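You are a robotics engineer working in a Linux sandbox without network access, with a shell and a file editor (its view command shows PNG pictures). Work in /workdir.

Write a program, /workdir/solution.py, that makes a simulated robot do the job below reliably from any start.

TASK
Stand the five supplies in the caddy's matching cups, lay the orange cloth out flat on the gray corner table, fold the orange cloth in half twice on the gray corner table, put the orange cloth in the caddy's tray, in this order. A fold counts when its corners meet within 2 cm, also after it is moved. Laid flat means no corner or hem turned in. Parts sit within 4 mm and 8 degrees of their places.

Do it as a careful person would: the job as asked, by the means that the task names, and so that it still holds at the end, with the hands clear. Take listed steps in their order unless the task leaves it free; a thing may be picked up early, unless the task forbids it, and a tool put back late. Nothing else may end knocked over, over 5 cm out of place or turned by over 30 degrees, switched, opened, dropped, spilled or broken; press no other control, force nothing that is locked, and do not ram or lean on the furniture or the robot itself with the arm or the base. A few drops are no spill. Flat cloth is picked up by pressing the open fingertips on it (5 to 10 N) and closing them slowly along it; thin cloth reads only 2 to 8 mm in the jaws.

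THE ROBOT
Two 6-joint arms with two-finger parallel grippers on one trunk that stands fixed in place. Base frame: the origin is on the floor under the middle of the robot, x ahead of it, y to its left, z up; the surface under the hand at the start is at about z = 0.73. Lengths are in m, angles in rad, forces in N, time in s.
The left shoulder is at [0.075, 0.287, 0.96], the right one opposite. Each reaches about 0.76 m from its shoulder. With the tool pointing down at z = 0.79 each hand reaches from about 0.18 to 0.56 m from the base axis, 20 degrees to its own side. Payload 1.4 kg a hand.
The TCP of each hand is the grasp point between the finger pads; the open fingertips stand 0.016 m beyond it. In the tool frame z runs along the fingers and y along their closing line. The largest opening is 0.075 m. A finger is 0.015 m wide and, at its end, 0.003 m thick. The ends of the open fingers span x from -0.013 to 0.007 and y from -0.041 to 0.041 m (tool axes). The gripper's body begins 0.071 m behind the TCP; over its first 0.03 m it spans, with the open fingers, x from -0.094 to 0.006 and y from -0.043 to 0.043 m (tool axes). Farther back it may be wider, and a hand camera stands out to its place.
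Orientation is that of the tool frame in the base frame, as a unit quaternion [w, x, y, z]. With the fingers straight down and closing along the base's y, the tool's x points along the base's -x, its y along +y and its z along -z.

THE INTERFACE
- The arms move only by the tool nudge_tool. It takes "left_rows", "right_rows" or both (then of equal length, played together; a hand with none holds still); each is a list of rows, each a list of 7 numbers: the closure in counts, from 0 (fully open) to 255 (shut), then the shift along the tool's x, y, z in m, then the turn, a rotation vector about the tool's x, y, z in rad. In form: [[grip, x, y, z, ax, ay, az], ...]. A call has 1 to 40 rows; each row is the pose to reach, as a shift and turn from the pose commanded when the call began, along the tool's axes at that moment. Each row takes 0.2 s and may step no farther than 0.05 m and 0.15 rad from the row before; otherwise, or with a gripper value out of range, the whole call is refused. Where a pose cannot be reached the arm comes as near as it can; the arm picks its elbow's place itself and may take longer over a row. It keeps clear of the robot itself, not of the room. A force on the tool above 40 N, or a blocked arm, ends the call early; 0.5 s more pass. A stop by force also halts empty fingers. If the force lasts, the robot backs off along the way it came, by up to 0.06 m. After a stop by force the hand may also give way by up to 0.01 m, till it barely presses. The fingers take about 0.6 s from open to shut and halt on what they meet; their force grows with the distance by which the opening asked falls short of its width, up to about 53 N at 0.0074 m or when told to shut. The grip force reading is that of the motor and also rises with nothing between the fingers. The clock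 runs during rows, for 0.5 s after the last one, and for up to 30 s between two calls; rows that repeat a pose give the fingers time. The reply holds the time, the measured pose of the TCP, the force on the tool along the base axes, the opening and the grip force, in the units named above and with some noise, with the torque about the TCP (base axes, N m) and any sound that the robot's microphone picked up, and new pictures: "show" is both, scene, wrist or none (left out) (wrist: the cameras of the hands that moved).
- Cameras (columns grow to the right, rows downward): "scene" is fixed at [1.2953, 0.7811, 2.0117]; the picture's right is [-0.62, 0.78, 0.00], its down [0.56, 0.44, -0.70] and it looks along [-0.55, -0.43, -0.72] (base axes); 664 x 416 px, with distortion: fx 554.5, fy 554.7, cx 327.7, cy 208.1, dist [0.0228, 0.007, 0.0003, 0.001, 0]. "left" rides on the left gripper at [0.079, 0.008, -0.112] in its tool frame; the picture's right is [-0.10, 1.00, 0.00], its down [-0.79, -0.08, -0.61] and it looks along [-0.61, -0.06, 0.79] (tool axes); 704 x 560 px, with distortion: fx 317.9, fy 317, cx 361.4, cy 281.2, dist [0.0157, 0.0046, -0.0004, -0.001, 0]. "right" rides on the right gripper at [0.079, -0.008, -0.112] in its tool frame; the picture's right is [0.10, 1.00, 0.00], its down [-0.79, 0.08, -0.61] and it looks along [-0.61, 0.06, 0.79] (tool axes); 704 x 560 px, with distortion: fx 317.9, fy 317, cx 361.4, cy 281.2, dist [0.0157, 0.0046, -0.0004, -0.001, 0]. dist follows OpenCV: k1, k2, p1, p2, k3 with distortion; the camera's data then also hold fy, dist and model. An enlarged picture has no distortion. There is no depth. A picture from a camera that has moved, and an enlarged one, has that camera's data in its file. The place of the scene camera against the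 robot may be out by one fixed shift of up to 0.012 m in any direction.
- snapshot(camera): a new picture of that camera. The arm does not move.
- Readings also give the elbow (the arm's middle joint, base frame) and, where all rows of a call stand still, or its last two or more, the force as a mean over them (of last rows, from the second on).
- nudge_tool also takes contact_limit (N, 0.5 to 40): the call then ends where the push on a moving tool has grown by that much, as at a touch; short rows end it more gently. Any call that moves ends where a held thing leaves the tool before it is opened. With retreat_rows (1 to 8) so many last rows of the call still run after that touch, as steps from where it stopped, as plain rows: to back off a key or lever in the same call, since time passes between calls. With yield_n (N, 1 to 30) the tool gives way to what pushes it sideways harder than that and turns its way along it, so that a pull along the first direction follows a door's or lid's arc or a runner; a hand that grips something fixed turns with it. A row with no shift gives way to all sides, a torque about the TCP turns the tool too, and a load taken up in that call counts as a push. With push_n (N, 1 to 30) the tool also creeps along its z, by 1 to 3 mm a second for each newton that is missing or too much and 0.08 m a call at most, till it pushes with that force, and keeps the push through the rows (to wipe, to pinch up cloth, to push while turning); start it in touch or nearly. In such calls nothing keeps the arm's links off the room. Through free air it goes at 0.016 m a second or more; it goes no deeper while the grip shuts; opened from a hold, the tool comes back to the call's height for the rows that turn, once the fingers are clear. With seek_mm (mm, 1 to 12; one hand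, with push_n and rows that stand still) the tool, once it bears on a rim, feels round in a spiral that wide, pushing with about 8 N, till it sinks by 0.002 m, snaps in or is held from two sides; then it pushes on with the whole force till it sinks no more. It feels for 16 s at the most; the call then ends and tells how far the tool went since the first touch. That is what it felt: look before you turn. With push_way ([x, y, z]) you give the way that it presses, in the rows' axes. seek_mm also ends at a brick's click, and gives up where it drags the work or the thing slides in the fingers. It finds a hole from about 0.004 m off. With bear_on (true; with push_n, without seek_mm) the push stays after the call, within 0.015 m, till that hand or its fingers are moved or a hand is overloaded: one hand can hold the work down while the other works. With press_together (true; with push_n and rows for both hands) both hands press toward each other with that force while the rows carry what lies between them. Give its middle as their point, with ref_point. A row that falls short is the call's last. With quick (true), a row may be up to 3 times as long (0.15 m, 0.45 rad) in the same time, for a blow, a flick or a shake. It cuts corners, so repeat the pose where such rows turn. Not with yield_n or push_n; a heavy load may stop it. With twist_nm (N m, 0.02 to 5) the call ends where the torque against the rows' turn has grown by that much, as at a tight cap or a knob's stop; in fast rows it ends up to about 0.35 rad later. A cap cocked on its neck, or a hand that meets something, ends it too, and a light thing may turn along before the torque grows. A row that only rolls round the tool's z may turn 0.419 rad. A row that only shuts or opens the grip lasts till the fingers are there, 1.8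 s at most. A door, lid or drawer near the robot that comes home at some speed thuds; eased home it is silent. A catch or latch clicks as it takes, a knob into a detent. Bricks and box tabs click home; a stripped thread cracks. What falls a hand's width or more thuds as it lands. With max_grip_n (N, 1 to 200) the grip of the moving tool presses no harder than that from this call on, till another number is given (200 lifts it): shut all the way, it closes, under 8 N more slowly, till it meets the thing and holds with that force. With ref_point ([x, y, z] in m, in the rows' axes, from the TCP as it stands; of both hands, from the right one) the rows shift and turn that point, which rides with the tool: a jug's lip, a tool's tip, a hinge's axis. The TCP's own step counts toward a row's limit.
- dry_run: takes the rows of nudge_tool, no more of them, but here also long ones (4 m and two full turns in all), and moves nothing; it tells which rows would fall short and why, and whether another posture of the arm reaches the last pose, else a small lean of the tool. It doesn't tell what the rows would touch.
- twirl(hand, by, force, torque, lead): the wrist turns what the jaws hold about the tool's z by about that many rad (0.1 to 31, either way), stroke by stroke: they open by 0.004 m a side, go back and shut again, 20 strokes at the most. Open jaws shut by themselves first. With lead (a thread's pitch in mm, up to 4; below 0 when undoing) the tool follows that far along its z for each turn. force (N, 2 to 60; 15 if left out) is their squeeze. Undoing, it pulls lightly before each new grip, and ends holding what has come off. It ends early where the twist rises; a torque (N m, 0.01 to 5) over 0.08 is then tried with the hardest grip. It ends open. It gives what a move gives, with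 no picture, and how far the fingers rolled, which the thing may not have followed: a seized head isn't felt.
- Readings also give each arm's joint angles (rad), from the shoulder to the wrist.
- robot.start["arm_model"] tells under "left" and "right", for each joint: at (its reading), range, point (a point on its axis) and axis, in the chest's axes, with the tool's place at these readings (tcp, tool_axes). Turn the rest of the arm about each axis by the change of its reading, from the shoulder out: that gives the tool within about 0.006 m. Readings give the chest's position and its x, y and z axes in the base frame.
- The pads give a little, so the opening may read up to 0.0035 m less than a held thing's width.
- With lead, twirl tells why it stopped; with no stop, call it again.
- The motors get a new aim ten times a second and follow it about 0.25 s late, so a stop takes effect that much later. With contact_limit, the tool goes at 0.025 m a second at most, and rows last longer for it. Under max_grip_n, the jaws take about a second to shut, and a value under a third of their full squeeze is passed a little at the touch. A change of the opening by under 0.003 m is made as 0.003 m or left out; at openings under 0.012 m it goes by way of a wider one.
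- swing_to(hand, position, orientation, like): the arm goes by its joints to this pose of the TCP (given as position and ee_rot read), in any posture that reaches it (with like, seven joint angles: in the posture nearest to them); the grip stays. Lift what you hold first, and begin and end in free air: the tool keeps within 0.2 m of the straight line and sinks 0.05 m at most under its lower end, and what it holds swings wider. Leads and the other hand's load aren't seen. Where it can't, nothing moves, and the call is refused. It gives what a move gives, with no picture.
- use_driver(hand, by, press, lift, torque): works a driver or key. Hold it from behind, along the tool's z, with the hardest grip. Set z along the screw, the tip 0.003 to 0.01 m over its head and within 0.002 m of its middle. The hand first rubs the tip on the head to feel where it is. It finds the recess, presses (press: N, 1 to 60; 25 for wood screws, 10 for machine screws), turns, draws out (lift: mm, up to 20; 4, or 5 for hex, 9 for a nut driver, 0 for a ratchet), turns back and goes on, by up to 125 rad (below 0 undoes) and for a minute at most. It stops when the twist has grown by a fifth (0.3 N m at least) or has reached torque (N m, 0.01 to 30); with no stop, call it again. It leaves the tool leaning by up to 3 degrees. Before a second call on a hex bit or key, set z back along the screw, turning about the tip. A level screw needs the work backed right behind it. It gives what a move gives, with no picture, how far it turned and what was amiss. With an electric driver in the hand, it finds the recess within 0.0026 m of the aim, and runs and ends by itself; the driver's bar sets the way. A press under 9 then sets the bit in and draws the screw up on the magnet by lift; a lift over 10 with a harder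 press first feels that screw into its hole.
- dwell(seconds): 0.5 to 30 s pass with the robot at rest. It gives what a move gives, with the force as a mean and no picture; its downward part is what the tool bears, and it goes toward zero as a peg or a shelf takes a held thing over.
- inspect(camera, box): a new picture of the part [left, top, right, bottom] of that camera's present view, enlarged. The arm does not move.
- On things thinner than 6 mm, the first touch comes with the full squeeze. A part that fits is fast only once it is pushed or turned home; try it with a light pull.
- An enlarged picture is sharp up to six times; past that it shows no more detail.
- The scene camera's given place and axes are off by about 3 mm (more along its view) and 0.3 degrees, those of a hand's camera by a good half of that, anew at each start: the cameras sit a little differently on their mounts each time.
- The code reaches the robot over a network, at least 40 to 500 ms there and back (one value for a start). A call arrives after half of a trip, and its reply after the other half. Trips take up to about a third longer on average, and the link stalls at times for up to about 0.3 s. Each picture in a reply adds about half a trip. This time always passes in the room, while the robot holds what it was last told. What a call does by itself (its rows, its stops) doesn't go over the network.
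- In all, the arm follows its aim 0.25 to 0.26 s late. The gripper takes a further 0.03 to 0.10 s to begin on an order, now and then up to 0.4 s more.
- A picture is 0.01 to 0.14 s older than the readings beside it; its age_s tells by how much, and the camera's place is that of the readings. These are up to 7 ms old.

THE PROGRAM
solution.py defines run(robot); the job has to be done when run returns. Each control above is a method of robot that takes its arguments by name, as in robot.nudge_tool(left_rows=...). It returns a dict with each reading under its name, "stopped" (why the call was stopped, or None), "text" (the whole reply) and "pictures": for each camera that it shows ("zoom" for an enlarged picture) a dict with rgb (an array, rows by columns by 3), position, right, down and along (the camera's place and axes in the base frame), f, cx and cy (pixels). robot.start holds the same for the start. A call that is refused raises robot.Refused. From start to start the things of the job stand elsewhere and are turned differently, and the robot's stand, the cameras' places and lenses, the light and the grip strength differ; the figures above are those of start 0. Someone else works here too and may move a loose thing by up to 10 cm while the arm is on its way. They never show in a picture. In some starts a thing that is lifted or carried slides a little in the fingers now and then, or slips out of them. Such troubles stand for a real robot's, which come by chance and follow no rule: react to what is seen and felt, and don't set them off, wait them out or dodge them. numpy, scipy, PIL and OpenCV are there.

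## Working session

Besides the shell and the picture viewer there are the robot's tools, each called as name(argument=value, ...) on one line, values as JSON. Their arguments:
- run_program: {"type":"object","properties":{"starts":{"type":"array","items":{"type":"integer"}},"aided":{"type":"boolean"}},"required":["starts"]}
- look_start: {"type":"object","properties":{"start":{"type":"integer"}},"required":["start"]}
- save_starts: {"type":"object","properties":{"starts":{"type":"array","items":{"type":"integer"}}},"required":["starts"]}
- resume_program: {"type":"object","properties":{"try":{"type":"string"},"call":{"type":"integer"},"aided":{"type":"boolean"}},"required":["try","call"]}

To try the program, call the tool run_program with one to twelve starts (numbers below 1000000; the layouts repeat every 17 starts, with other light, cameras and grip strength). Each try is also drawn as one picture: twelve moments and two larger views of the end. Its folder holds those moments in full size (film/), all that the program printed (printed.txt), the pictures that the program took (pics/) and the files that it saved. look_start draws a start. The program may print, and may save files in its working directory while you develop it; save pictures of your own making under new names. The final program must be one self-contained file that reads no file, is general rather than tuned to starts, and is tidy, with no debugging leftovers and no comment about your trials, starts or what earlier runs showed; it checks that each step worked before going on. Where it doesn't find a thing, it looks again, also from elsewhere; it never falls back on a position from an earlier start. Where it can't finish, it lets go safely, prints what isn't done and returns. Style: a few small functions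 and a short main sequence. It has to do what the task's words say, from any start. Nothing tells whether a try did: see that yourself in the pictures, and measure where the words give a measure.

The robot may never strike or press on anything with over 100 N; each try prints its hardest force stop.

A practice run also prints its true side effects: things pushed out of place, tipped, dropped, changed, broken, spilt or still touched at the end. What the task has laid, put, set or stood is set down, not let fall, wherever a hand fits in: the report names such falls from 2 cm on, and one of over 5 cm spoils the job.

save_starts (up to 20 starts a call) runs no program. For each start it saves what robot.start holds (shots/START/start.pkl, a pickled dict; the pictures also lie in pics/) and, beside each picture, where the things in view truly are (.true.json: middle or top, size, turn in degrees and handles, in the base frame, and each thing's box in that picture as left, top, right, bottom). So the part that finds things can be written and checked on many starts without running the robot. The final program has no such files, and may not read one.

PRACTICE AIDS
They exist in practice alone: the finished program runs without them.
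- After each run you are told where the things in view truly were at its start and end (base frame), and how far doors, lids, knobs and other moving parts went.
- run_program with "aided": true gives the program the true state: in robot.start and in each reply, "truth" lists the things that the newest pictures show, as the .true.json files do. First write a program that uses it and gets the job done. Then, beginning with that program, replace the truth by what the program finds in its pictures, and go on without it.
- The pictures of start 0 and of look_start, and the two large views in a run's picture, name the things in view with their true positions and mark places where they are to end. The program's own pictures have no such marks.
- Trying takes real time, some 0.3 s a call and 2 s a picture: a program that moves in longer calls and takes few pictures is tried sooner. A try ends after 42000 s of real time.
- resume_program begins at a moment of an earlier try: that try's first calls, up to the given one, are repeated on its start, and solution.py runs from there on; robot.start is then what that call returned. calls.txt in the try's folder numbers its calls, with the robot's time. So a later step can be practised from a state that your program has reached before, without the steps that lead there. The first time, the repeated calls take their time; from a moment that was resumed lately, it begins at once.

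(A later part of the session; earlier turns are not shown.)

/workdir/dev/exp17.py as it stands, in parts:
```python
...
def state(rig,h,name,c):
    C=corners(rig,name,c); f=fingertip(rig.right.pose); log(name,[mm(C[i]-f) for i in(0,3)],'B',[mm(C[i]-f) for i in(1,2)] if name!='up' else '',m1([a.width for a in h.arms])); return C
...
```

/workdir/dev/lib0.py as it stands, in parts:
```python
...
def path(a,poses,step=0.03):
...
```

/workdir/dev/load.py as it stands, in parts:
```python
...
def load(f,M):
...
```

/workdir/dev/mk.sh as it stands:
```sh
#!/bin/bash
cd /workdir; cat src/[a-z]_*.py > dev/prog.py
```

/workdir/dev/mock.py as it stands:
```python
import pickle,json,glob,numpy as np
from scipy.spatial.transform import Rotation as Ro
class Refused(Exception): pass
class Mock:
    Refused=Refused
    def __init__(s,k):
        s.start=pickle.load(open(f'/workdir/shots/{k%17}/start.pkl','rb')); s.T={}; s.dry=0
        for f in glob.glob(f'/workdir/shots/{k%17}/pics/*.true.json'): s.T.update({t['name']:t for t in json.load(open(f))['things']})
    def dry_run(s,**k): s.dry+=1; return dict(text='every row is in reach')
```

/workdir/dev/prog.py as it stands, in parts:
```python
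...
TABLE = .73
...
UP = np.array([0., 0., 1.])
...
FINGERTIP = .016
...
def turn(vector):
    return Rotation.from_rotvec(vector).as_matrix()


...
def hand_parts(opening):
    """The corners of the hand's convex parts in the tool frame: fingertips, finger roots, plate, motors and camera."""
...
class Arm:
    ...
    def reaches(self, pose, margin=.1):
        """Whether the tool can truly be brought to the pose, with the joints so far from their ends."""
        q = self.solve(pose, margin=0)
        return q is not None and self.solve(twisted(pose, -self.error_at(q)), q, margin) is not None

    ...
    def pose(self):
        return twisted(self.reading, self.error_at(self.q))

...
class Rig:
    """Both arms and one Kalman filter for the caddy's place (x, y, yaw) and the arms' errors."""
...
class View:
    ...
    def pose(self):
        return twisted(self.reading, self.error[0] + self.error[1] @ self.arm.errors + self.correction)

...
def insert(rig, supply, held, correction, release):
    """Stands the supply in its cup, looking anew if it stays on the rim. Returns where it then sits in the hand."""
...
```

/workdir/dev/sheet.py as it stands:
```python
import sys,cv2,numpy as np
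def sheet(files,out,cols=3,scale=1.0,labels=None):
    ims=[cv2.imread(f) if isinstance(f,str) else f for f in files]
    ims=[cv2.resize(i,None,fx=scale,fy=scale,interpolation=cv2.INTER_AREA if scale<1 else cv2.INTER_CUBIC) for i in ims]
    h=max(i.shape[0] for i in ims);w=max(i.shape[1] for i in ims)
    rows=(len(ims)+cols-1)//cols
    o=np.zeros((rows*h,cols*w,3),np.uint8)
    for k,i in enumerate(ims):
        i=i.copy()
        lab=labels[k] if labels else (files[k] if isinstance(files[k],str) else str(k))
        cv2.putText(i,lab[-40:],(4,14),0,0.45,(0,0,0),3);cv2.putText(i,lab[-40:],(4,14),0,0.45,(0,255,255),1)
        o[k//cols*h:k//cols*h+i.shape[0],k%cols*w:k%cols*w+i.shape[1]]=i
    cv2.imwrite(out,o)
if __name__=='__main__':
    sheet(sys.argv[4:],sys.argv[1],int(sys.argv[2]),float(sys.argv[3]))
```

```bash
cd /workdir; for s in 54 126 198 144 36 108 180; do echo == $s; grep -v "^.* pinch" runs/025_start$s/log.txt | cut -c1-200 | head -14; done; ls runs/025_start54/*.jpg; cat dev/w4.py dev/w5.py dev/load.py
```

```text
== 54
46 P t18 op 0.036
102  centre [None,[7,309],[-2,276],[-4,265]] drawn [11,-21,13,-28]
124 fold1 [[-3,2],[-20,3]] top 21
178 strip [[1,3],[3,19]] top 24
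184  seen False [-3,1]
200 up [[-8,5,1],[-7,4,-1]] [1.9,1.9]
206 apex B [450,231] [0,18]
214 down [1.0,1.0] tip [-12,-14,16] A [[-24,-5,16],[-24,-5,14]] B [[5,10],[5,-9]]
233 left A [[13,-6,19],[4,-9,17]] B [[21,-3],[21,-20]]
233 fold2 =26 [[6,7,1],[6,-11,1],[-2,4,20],[-11,1,18]] top 27
242 packet sides [150,147,152,149] mid [417,139] yaw 15
284 yaws 0 -8
286 turned =28 [[6,3,1],[0,-12,1],[2,3,16],[-10,7,20]] top 23
292  seen [0,20] [-7,-16]
== 126
56 P t26 op 0.036
120  centre [None,[6,310],None,[-3,268]] drawn [14,-26,15,-25]
145 fold1 [[-3,-1],[-8,2]] top 12
208 strip [[0,4],[1,8]] top 13
216  seen [-1,4] [1,3]
232 up [[-8,7,3],[-8,8,1]] [2.9,2.3]
240 apex B [433,260] [-2,9]
252 down [0.6,1.0] tip [-19,-19,16] A [[-30,-8,23],[-34,-8,22]] B [[11,3],[11,-7]]
280 left A [[35,-3,11],[21,-6,11]] B [[14,2],[14,-7]]
280 fold2 =24 [[-7,5,2],[-7,-3,1],[14,1,12],[0,-2,12]] top 32
292 packet sides [148,148,162,155] mid [396,174] yaw 1
== 198
46 P t18 op 0.036
99  centre [None,[6,312],[3,264],[-7,267]] drawn [18,-19,9,-34]
116 fold1 [[-9,4],[-22,4]] top 16
169 strip [[3,9],[4,21]] top 15
175  seen [-1,29] [-8,-10]
188 up [[-12,22,-1],[-18,14,-3]] [3.6,2.6]
193 apex B [438,242] [-1,21]
202 down [0.9,1.0] tip [-12,-14,15] A [[-30,16,19],[-36,5,23]] B [[9,6],[8,-15]]
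217 left A [[19,25,8],[12,13,13]] B [[17,9],[18,-12]]
217 fold2 =37 [[1,0,1],[2,-21,1],[3,16,9],[-5,4,14]] top 33
226 packet sides [147,160,155,153] mid [406,161] yaw 12
268 yaws 1 -9
270 turned =37 [[0,-1,1],[-7,-20,1],[9,13,8],[-3,7,13]] top 31
276  seen [3,9] [-5,-16]
== 144
45 N t18 op 0.04
96  centre [None,[5,310],[1,271],[-2,269]] drawn [18,-19,14,-25]
114 fold1 [[-6,7],[-7,7]] top 13
166 strip [[6,6],[6,7]] top 13
172  seen [10,26] [-4,-1]
188 up [[-5,12,2],[2,6,-4]] [3.0,1.9]
193 apex B [446,236] [0,13]
202 down [1.0,1.0] tip [-11,-13,13] A [[-16,-2,15],[-9,-8,9]] B [[1,7],[1,-6]]
224 left A [[16,-8,25],[35,-11,6]] B [[17,1],[15,-11]]
224 fold2 =27 [[-4,8,1],[-6,-4,1],[-5,-1,26],[14,-4,7]] top 43
233 packet sides [118,134,162,160] mid [410,163] yaw -11
276 yaws 0 -9
278 turned =36 [[-8,9,1],[-10,-3,1],[1,-4,34],[17,-2,8]] top 34
284  seen [12,2] [-7,-14]
== 36
43 S t18 op 0.04
98  centre [None,[6,318],[-2,272],[-1,289]] drawn [15,-24,13,-14]
116 fold1 [[-3,15],[-34,19]] top 18
167 strip [[15,2],[35,13]] top 15
173  seen [-2,23] [2,-1]
186 up [[-5,1,0],[-19,2,-3]] [3.6,3.1]
191 apex B [446,224] [35,11]
200 down [1.0,1.0] tip [-12,-18,16] A [[-26,-17,31],[-34,-16,43]] B [[22,5],[-14,-6]]
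220 left A [[29,-7,19],[14,-1,41]] B [[22,6],[-14,-6]]
220 fold2 =49 [[9,7,1],[-27,-4,1],[16,-5,20],[1,1,42]] top 42
228 packet sides [148,133,166,168] mid [407,160] yaw -2
270 yaws -5 -3
272 turned =51 [[7,7,1],[-28,-4,1],[13,-2,22],[9,-1,37]] top 41
278  seen [0,16] [2,-10]
== 108
46 S t26 op 0.04
99  centre [None,[6,307],[2,254],[7,286]] drawn [27,-20,10,-11]
117 fold1 [[0,-3],[-182,129]] top 48
== 180
49 S t18 op 0.04
106  centre [None,[5,302],[1,265],[-7,260]] drawn [19,-19,10,-32]
125 fold1 [[-7,5],[-8,9]] top 16
163 strip [[8,8],[9,7]] top 16
170  seen [3,22] [-11,-7]
184 up [[-8,-2,3],[-12,-2,-2]] [3.1,2.9]
191 apex B [456,225] [7,8]
201 down [1.0,1.0] tip [-13,-18,14] A [[-32,-18,27],[-38,-18,28]] B [[14,0],[7,-7]]
218 left A [[24,-11,27],[20,-6,32]] B [[18,3],[11,-5]]
218 fold2 =33 [[0,8,2],[-8,0,1],[6,-6,28],[2,-1,33]] top 42
228 packet sides [120,154,170,156] mid [415,154] yaw -1
runs/025_start54/z01_flat.jpg
runs/025_start54/z02_drawn.jpg
runs/025_start54/z03_fold1.jpg
runs/025_start54/z04_strip.jpg
runs/025_start54/z05_up.jpg
runs/025_start54/z06_apex.jpg
runs/025_start54/z07_down.jpg
runs/025_start54/z08_left.jpg
runs/025_start54/z09_fold2.jpg
runs/025_start54/z10_turned.jpg
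runs/025_start54/z11_up4.jpg
runs/025_start54/z12_tray.jpg
import sys; sys.path[:0]=['dev']
import prog as M; from prog import *; from load import *
ims=[]
for a in sys.argv[2:]:
    d,t0,t1=a.split(':'); es=[e for e in load(f'runs/{d}/views.pkl',M) if float(t0)<=e['t']<=float(t1)]
    for e in es:
        v=e['view']; im=v.rgb.copy(); t=next((t for t in e['truth'] or [] if t['name']=='orange cloth'),None)
        if t:
            for i,p in enumerate(v.project(np.array(t['own_corners']))): cv2.circle(im,tuple(np.clip(p,-999,2000).round().astype(int).tolist()),4,[(255,0,255),(0,255,0),(0,0,255),(0,255,255)][i],1)
        im=im[40:340,170:560].copy(); cv2.putText(im,f"{d[9:]} {v.arm.side[0]} {e['t']:.0f}",(3,14),0,.5,(255,255,0),1); ims.append(im)
n=int(sys.argv[1]); ims+=[ims[0]*0]*(-len(ims)%n); im=np.vstack([np.hstack(ims[i:i+n]) for i in range(0,len(ims),n)]); s=min(1,1400/im.shape[1])
cv2.imwrite('dev/s1.png',cv2.resize(im,None,fx=s,fy=s,interpolation=cv2.INTER_AREA)[...,::-1])
import sys; sys.path[:0]=['dev']
import prog as M; from prog import *; from load import *
# usage: cols x0,y0,x1,y1 run:index,index...
ims=[]; x0,y0,x1,y1=map(int,sys.argv[2].split(','))
for a in sys.argv[3:]:
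    d,idx=a.split(':',1); es=load(f'runs/{d}/views.pkl',M); L=open(f'runs/{d}/log.txt').read().split('\n')
    for spec in idx.split(','):
        word,n,k=spec.split('/'); T=[float(l.split()[0]) for l in L if len(l.split())>1 and l.split()[1]==word][int(n)]; j=max(i for i,e in enumerate(es) if e['t']<=T+.5)+int(k); e=es[j]
        v=e['view']; im=v.rgb.copy(); t=next((t for t in e['truth'] or [] if t['name']=='orange cloth'),None)
        if t:
            for i,p in enumerate(v.project(np.array(t['own_corners']))): cv2.circle(im,tuple(np.clip(p,-999,2000).round().astype(int).tolist()),4,[(255,0,255),(0,255,0),(0,0,255),(0,255,255)][i],1)
        im=im[y0:y1,x0:x1].copy(); cv2.putText(im,f"{d[9:]} {v.arm.side[0]} {e['t']:.0f}",(3,14),0,.5,(255,255,0),1); ims.append(im)
n=int(sys.argv[1]); ims+=[ims[0]*0]*(-len(ims)%n); im=np.vstack([np.hstack(ims[i:i+n]) for i in range(0,len(ims),n)]); s=min(1.5,1400/im.shape[1])
cv2.imwrite('dev/s1.png',cv2.resize(im,None,fx=s,fy=s,interpolation=cv2.INTER_AREA)[...,::-1])
import pickle,glob,cv2,numpy as np
def load(f,M):
    out=[]
    with open(f,'rb') as h:
        while True:
            try: e=pickle.load(h)
            except EOFError: break
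            a=M.Arm.__new__(M.Arm); a.__dict__=e['view']['arm']; v=M.View.__new__(M.View); v.__dict__=e['view']; v.arm=a; e['view']=v; out.append(e)
            if 'jpg' in e: v.rgb=cv2.imdecode(e.pop('jpg'),1); v.whole=cv2.imdecode(e.pop('whole'),0); v.maps={}; v.free=v.without([]).free
            if 'whole' not in v.__dict__: v.whole=np.uint8(v.rgb.max(2)>0); v.hand=[v.pixels(p) for p in M.hand_parts(a.width)[:5]]
    return out
NAMES=dict(white='alcohol bottle',purple='glue stick',yellow='grease jar',red='needle tube',blue='oil bottle')
def truth(es):
    T={}
    for e in es: T.update({t['name']:t for t in e['truth'] or []})
    return T
```

```bash
cd /workdir; python - <<'E'
import pickle
f=open('runs/025_start54/views.pkl','rb'); V=[]
while 1:
    try: V.append(pickle.load(f))
    except EOFError: break
for v in V[-14:-9]:
    print(v['t'],v['view']['arm']['side'],[t for t in v['truth'] if 'cloth' in t['name']])
E
python dev/sheet.py /tmp/a.png 3 .6 runs/025_start{54,126,198}/z*_fold2.jpg runs/025_start{54,126,198}/z*_turned.jpg
```

```text
206.4 right [{'name': 'orange cloth', 'centre': [0.346, 0.151, 0.774], 'corners': [[0.302, 0.086, 0.868], [0.463, 0.09, 0.732], [0.45, 0.24, 0.731], [0.288, 0.214, 0.756]], 'top_z': 0.878, 'own_corners': [[0.45, 0.24, 0.731], [0.296, 0.222, 0.87], [0.296, 0.221, 0.869], [0.45, 0.222, 0.731]], 'lies_open': 0.29}]
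207.2 left [{'name': 'orange cloth', 'centre': [0.346, 0.151, 0.774], 'corners': [[0.303, 0.086, 0.868], [0.463, 0.09, 0.732], [0.45, 0.24, 0.731], [0.287, 0.213, 0.756]], 'top_z': 0.878, 'own_corners': [[0.45, 0.24, 0.731], [0.296, 0.222, 0.87], [0.296, 0.221, 0.869], [0.45, 0.222, 0.731]], 'lies_open': 0.3}]
215.1 right [{'name': 'orange cloth', 'centre': [0.4, 0.149, 0.736], 'corners': [[0.355, 0.06, 0.741], [0.476, 0.094, 0.745], [0.455, 0.241, 0.731], [0.313, 0.205, 0.743]], 'top_z': 0.754, 'own_corners': [[0.455, 0.241, 0.731], [0.426, 0.226, 0.747], [0.426, 0.226, 0.745], [0.455, 0.222, 0.731]], 'lies_open': 0.26}]
216.0 left [{'name': 'orange cloth', 'centre': [0.4, 0.149, 0.736], 'corners': [[0.355, 0.06, 0.741], [0.476, 0.094, 0.745], [0.455, 0.241, 0.731], [0.313, 0.205, 0.743]], 'top_z': 0.754, 'own_corners': [[0.455, 0.241, 0.731], [0.426, 0.226, 0.747], [0.426, 0.226, 0.745], [0.456, 0.222, 0.731]], 'lies_open': 0.26}]
237.3 left [{'name': 'orange cloth', 'centre': [0.416, 0.14, 0.736], 'corners': [[0.365, 0.049, 0.738], [0.505, 0.095, 0.756], [0.471, 0.228, 0.731], [0.323, 0.195, 0.738]], 'top_z': 0.757, 'own_corners': [[0.471, 0.228, 0.731], [0.463, 0.225, 0.75], [0.454, 0.222, 0.748], [0.471, 0.211, 0.731]], 'lies_open': 0.28}][ WARN:0@0.026] global loadsave.cpp:275 findDecoder imread_('runs/025_start126/z*_turned.jpg'): can't open/read file: check file path/integrity
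Traceback (most recent call last):
  File "/workdir/dev/sheet.py", line 15, in <module>
    sheet(sys.argv[4:],sys.argv[1],int(sys.argv[2]),float(sys.argv[3]))
    ~~~~~^^^^^^^^^^^^^^^^^^^^^^^^^^^^^^^^^^^^^^^^^^^^^^^^^^^^^^^^^^^^^^
  File "/workdir/dev/sheet.py", line 4, in sheet
    ims=[cv2.resize(i,None,fx=scale,fy=scale,interpolation=cv2.INTER_AREA if scale<1 else cv2.INTER_CUBIC) for i in ims]
         ~~~~~~~~~~^^^^^^^^^^^^^^^^^^^^^^^^^^^^^^^^^^^^^^^^^^^^^^^^^^^^^^^^^^^^^^^^^^^^^^^^^^^^^^^^^^^^^^^
cv2.error: OpenCV(4.12.0) /io/opencv/modules/imgproc/src/resize.cpp:4208: error: (-215:Assertion failed) !ssize.empty() in function 'resize'
```

```bash
cd /workdir; python dev/sheet.py /tmp/a.png 3 .7 runs/025_start{54,126,198}/z*_fold2.jpg runs/026_start{144,54,72}/z*_fold2.jpg; python -c "
import cv2; print(cv2.imread('/tmp/a.png').shape)"
```

```text
(580, 1395, 3)
```

View /tmp/a.png

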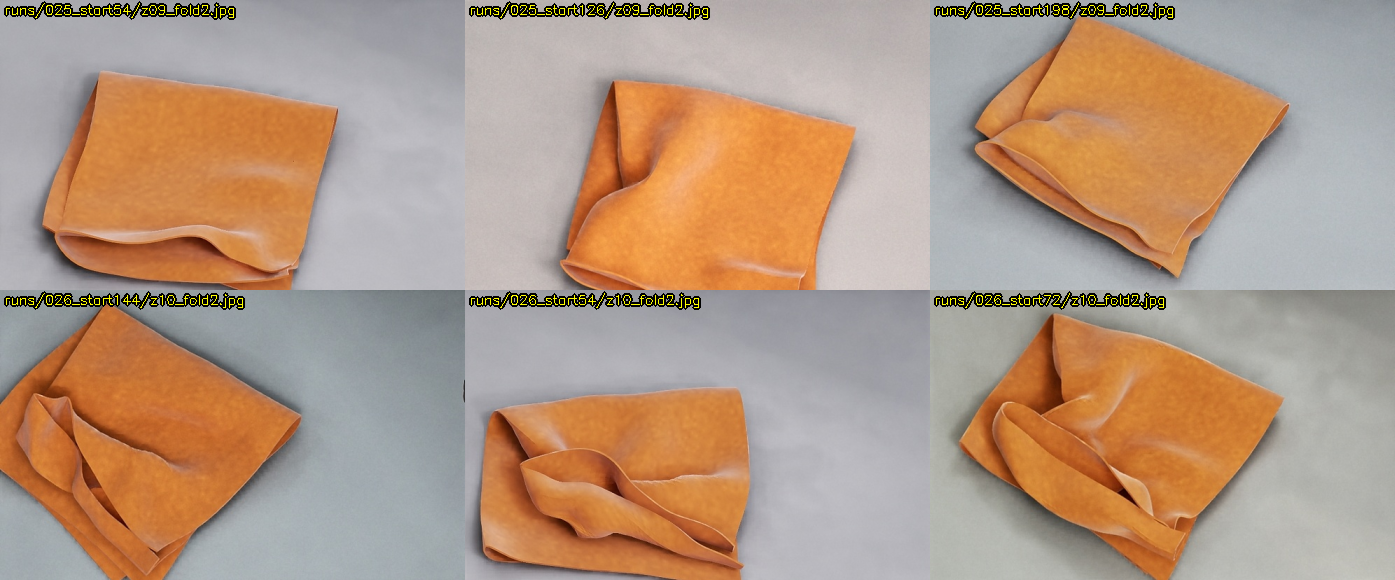

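```bash
cd /workdir; sh dev/mk.sh; cat > dev/y2.py <<'E'
import sys; sys.path.insert(0,'/workdir/dev')
from prog import *
import pickle
from mock import Mock
S=Mock(0); rig=Rig(S); D=np.radians
rig.state[:3]=.35,-.15,-np.pi/2
def jaw(arm,yaw,g,b):
    s=1 if arm.side=='right' else -1
    flat=np.transpose([[0,-s,0],[0,0,-s],[1,0,0]])*1.
    return turn(yaw*UP)@turn([0,g,0])@turn(s*b*UP)@flat
def lower(arm,point,axes,op):
    s=1 if arm.side=='right' else -1
    return point-axes@[.005,s*(op/2+.003),FINGERTIP],axes
def low(pose,op): return min((pose[0]+p@pose[1].T)[:,2].min() for p in hand_parts(op)[2:])-TABLE
if __name__=='__main__':
    a=rig.right
    for op in(.075,.05,.03,.008):
        print('op',op,[(g,b,round(1e3*low(lower(a,np.array([.4,.1,TABLE]),jaw(a,0,D(g),D(b)),op),op))) for g in(25,30,35,40,50,60) for b in(20,34,45)])
    for b in (25,35,45):
      for yaw in(-15,0,15,30,45):
        print('b',b,'yaw',yaw)
        for arm,sy in((rig.right,-1),(rig.left,1)):
            rows=[]
            for yc in(.17,.235):
                row=[]
                for x in(.36,.40,.44,.48,.52):
                    c=np.array([x+.075,yc,TABLE]); p=c+turn(D(yaw)*UP)@[-.055,sy*.055,0]
                    g=next((g for g in range(20,91,5) if arm.reaches(lower(arm,p,jaw(arm,D(yaw),D(g),D(b)),.06),.06)),-1); row.append(g)
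                rows.append(row)
            print('   ',arm.side,rows)
E
python dev/y2.py
```

```text
op 0.075 [(25, 20, 6), (25, 34, 3), (25, 45, -1), (30, 20, 8), (30, 34, 7), (30, 45, 4), (35, 20, 11), (35, 34, 9), (35, 45, 6), (40, 20, 13), (40, 34, 10), (40, 45, 8), (50, 20, 16), (50, 34, 14), (50, 45, 11), (60, 20, 20), (60, 34, 17), (60, 45, 13)]
op 0.05 [(25, 20, 6), (25, 34, 3), (25, 45, -1), (30, 20, 8), (30, 34, 7), (30, 45, 4), (35, 20, 11), (35, 34, 9), (35, 45, 6), (40, 20, 13), (40, 34, 10), (40, 45, 8), (50, 20, 16), (50, 34, 14), (50, 45, 11), (60, 20, 20), (60, 34, 17), (60, 45, 13)]
op 0.03 [(25, 20, 6), (25, 34, 2), (25, 45, -3), (30, 20, 8), (30, 34, 7), (30, 45, 3), (35, 20, 11), (35, 34, 9), (35, 45, 6), (40, 20, 13), (40, 34, 10), (40, 45, 8), (50, 20, 16), (50, 34, 14), (50, 45, 11), (60, 20, 20), (60, 34, 17), (60, 45, 13)]
op 0.008 [(25, 20, -4), (25, 34, -8), (25, 45, -13), (30, 20, 3), (30, 34, -2), (30, 45, -6), (35, 20, 10), (35, 34, 5), (35, 45, -1), (40, 20, 13), (40, 34, 10), (40, 45, 4), (50, 20, 16), (50, 34, 14), (50, 45, 8), (60, 20, 20), (60, 34, 17), (60, 45, 12)]
b 25 yaw -15
    right [[20, 20, 20, 20, 20], [20, 20, 20, 20, -1]]
    left [[35, 30, 25, 20, 20], [75, 25, 20, 20, 20]]
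b 25 yaw 0
    right [[20, 20, 20, 20, 20], [20, 20, 20, 20, 20]]
    left [[40, 35, 30, 25, 20], [40, 35, 30, 25, 20]]
b 25 yaw 15
    right [[20, 20, 20, 20, 20], [20, 20, 20, 20, 20]]
    left [[40, 35, 30, 25, 25], [40, 40, 35, 30, 25]]
b 25 yaw 30
    right [[20, 20, 20, 20, 20], [20, 20, 20, 20, 20]]
    left [[30, 30, 25, 20, 20], [40, 35, 30, 25, 20]]
b 25 yaw 45
    right [[20, 20, 20, 20, 20], [20, 20, 20, 20, 20]]
    left [[20, 20, 20, 20, 20], [25, 20, 20, 20, 20]]
b 35 yaw -15
    right [[20, 20, 20, 20, 20], [20, 20, 20, 20, 20]]
    left [[25, 25, 20, 20, 20], [-1, -1, -1, -1, 20]]
b 35 yaw 0
    right [[20, 20, 20, 20, 20], [20, 20, 20, 20, 20]]
    left [[40, 35, 30, 25, 20], [35, 30, 25, 25, 20]]
b 35 yaw 15
    right [[20, 20, 20, 20, 20], [20, 20, 20, 20, 20]]
    left [[45, 40, 35, 30, 25], [45, 40, 35, 30, 25]]
b 35 yaw 30
    right [[20, 20, 20, 20, 20], [20, 20, 20, 20, 20]]
    left [[40, 40, 35, 30, 25], [45, 40, 35, 30, 25]]
b 35 yaw 45
    right [[20, 20, 20, 20, 20], [20, 20, 20, 20, 20]]
    left [[25, 25, 20, 20, 20], [40, 35, 30, 25, 20]]
b 45 yaw -15
    right [[20, 20, 20, 20, 20], [20, 20, 20, 20, 20]]
    left [[90, 90, 90, 20, 20], [-1, -1, -1, -1, -1]]
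b 45 yaw 0
    right [[20, 20, 20, 20, 20], [20, 20, 20, 20, 20]]
    left [[35, 30, 30, 25, 20], [65, 25, 20, 20, 20]]
b 45 yaw 15
    right [[20, 20, 20, 20, 20], [20, 20, 20, 20, 20]]
    left [[45, 40, 35, 30, 25], [45, 40, 35, 30, 25]]
b 45 yaw 30
    right [[20, 20, 20, 20, 20], [20, 20, 20, 20, 20]]
    left [[50, 45, 40, 35, 30], [50, 45, 40, 35, 30]]
b 45 yaw 45
    right [[20, 20, 20, 20, 20], [20, 20, 20, 20, 20]]
    left [[45, 40, 35, 30, 25], [55, 50, 40, 35, 30]]
```

```bash
cd /workdir; for s in 54 126 198 144 36 180; do echo == $s; grep "pinch" runs/025_start$s/log.txt | cut -c1-200 | sed -n 2p; done;  for s in 144 54 72 0 18; do echo == $s; head -14 runs/026_start$s/log.txt | cut -c1-200 | tail -9; done; python dev/sheet.py /tmp/a.png 4 .53 runs/025_start{54,126}/z0[5678]*.jpg runs/026_start54/z0[6-9]*.jpg
```

```text
== 54
199  pinch [16,11] [[0,0,5],[1,1,-1]] [13.3,10.5] STOP [10,8] [2.2,1.9] [1.9,1.9] span 127
== 126
231  pinch [10,15] [[0,0,-1],[-1,2,2]] [3.2,2.6] [2.9,2.3] span 111
== 198
187  pinch [10,10] [[3,2,2],[4,0,3]] [4.0,2.8] [3.6,2.6] span 83
== 144
186  pinch [11,15] [[2,7,5],[6,4,3]] [3.4,2.3] [3.0,1.9] span 79
== 36
185  pinch [10,11] [[2,3,1],[5,-2,3]] [4.2,3.9] [3.6,3.1] span 86
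== 180
183  pinch [10,8] [[1,3,4],[4,-3,2]] [3.6,3.6] [3.1,3.1] span 79
== 144
126 one sides [152,304,160,304] mid [357,222] yaw 2
165  seen [4,15] [-2,-2] [[6,8],[2,5]]
180  pinch  [17] [[-2,-2,3]] [3.0] [3.0]
193  pinch  [20] [[-1,0,2]] [2.3] [1.9]
194 up [[-1,7,-1],[-1,8,-4]] [3.0,1.9] span 107
211 down [44,54] B [452,245] [0,0] tip [-18,-16,16] A [[-21,-5,17],[-23,-5,16]] B [[7,8],[17,-11]]
224 MOVE fell short
228 left A-B [-21,-4,17] B moved [34,-15]
228 fold2 =32 [[5,12,1],[17,-7,1],[-10,1,18],[-11,-4,18]] top 49
== 54
132 one sides [148,296,154,306] mid [350,224] yaw 2
192  seen [3,17] [1,0] [[7,4],[1,1]]
205  pinch  [12] [[2,6,7]] [2.8] [2.5]
220  pinch  [6] [[0,0,1]] [4.3] [3.4]
221 up [[-21,7,8],[-19,11,-2]] [2.5,3.4] span 83
238 down [46,65] B [424,263] [0,0] tip [-28,-25,14] A [[-47,-11,33],[-55,-6,27]] B [[-1,11],[-1,-1]]
251 left A-B [-10,-2,17] B moved [15,-7]
251 fold2 =26 [[4,7,1],[6,-6,1],[-1,4,16],[-9,-6,20]] top 42
260 packet sides [104,158,148,154] mid [399,161] yaw 24
== 72
156 one sides [154,304,156,300] mid [357,279] yaw -0
204  seen [7,13] [0,-2] [[1,11],[-5,6]]
222  pinch  [12] [[1,2,4]] [3.1] [2.9]
238  pinch  [8] [[-1,1,0]] [3.1] [2.6]
240 up [[-9,10,2],[-8,10,7]] [2.9,2.6] span 96
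262 down [31,59] B [438,277] [0,0] tip [-15,-17,15] A [[-27,0,23],[-23,-1,23]] B [[1,10],[2,-3]]
278 left A-B [-18,4,27] B moved [27,-12]
278 fold2 =38 [[10,4,1],[9,-8,1],[-14,2,31],[-5,1,25]] top 36
289 packet sides [118,153,150,157] mid [401,190] yaw -2
== 0
134 one sides [150,298,152,302] mid [355,226] yaw 2
174  seen [-5,8] [2,1] [[0,-4],[-5,-7]]
189  pinch  [9] [[-1,-1,0]] [4.2] [3.6]
201  pinch  [8] [[4,0,2]] [3.4] [2.9]
202 up [[-14,1,1],[-16,6,7]] [3.6,2.9] span 100
219 down [46,59] B [435,242] [0,0] tip [-24,-18,17] A [[-40,-10,24],[-36,-5,29]] B [[6,4],[5,-6]]
232 left A-B [-58,-23,14] B moved [27,3]
232 fold2 =100 [[30,15,1],[28,7,1],[3,6,21],[-60,-29,9]] top 35
241 packet sides [129,157,151,149] mid [425,143] yaw 20
== 18
137 one sides [158,306,160,302] mid [355,231] yaw -2
180  seen [9,15] [-2,-4] [[-6,-6],[-13,-15]]
193  pinch  [9] [[2,0,-2]] [4.3] [3.8]
207  pinch  [11] [[2,1,1]] [1.4] [0.8]
208 up [[-22,-4,-6],[-29,-18,-22]] [3.8,0.8] span 95
228 down [48,54] B [438,220] [0,0] tip [-15,-16,15] A [[-36,-19,27],[-91,-66,47]] B [[1,7],[0,-7]]
241 left A-B [-78,-34,29] B moved [21,1]
241 fold2 =120 [[40,24,1],[39,11,1],[-19,2,21],[-58,-36,38]] top 44
251 packet sides [112,168,143,158] mid [396,150] yaw 2
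```

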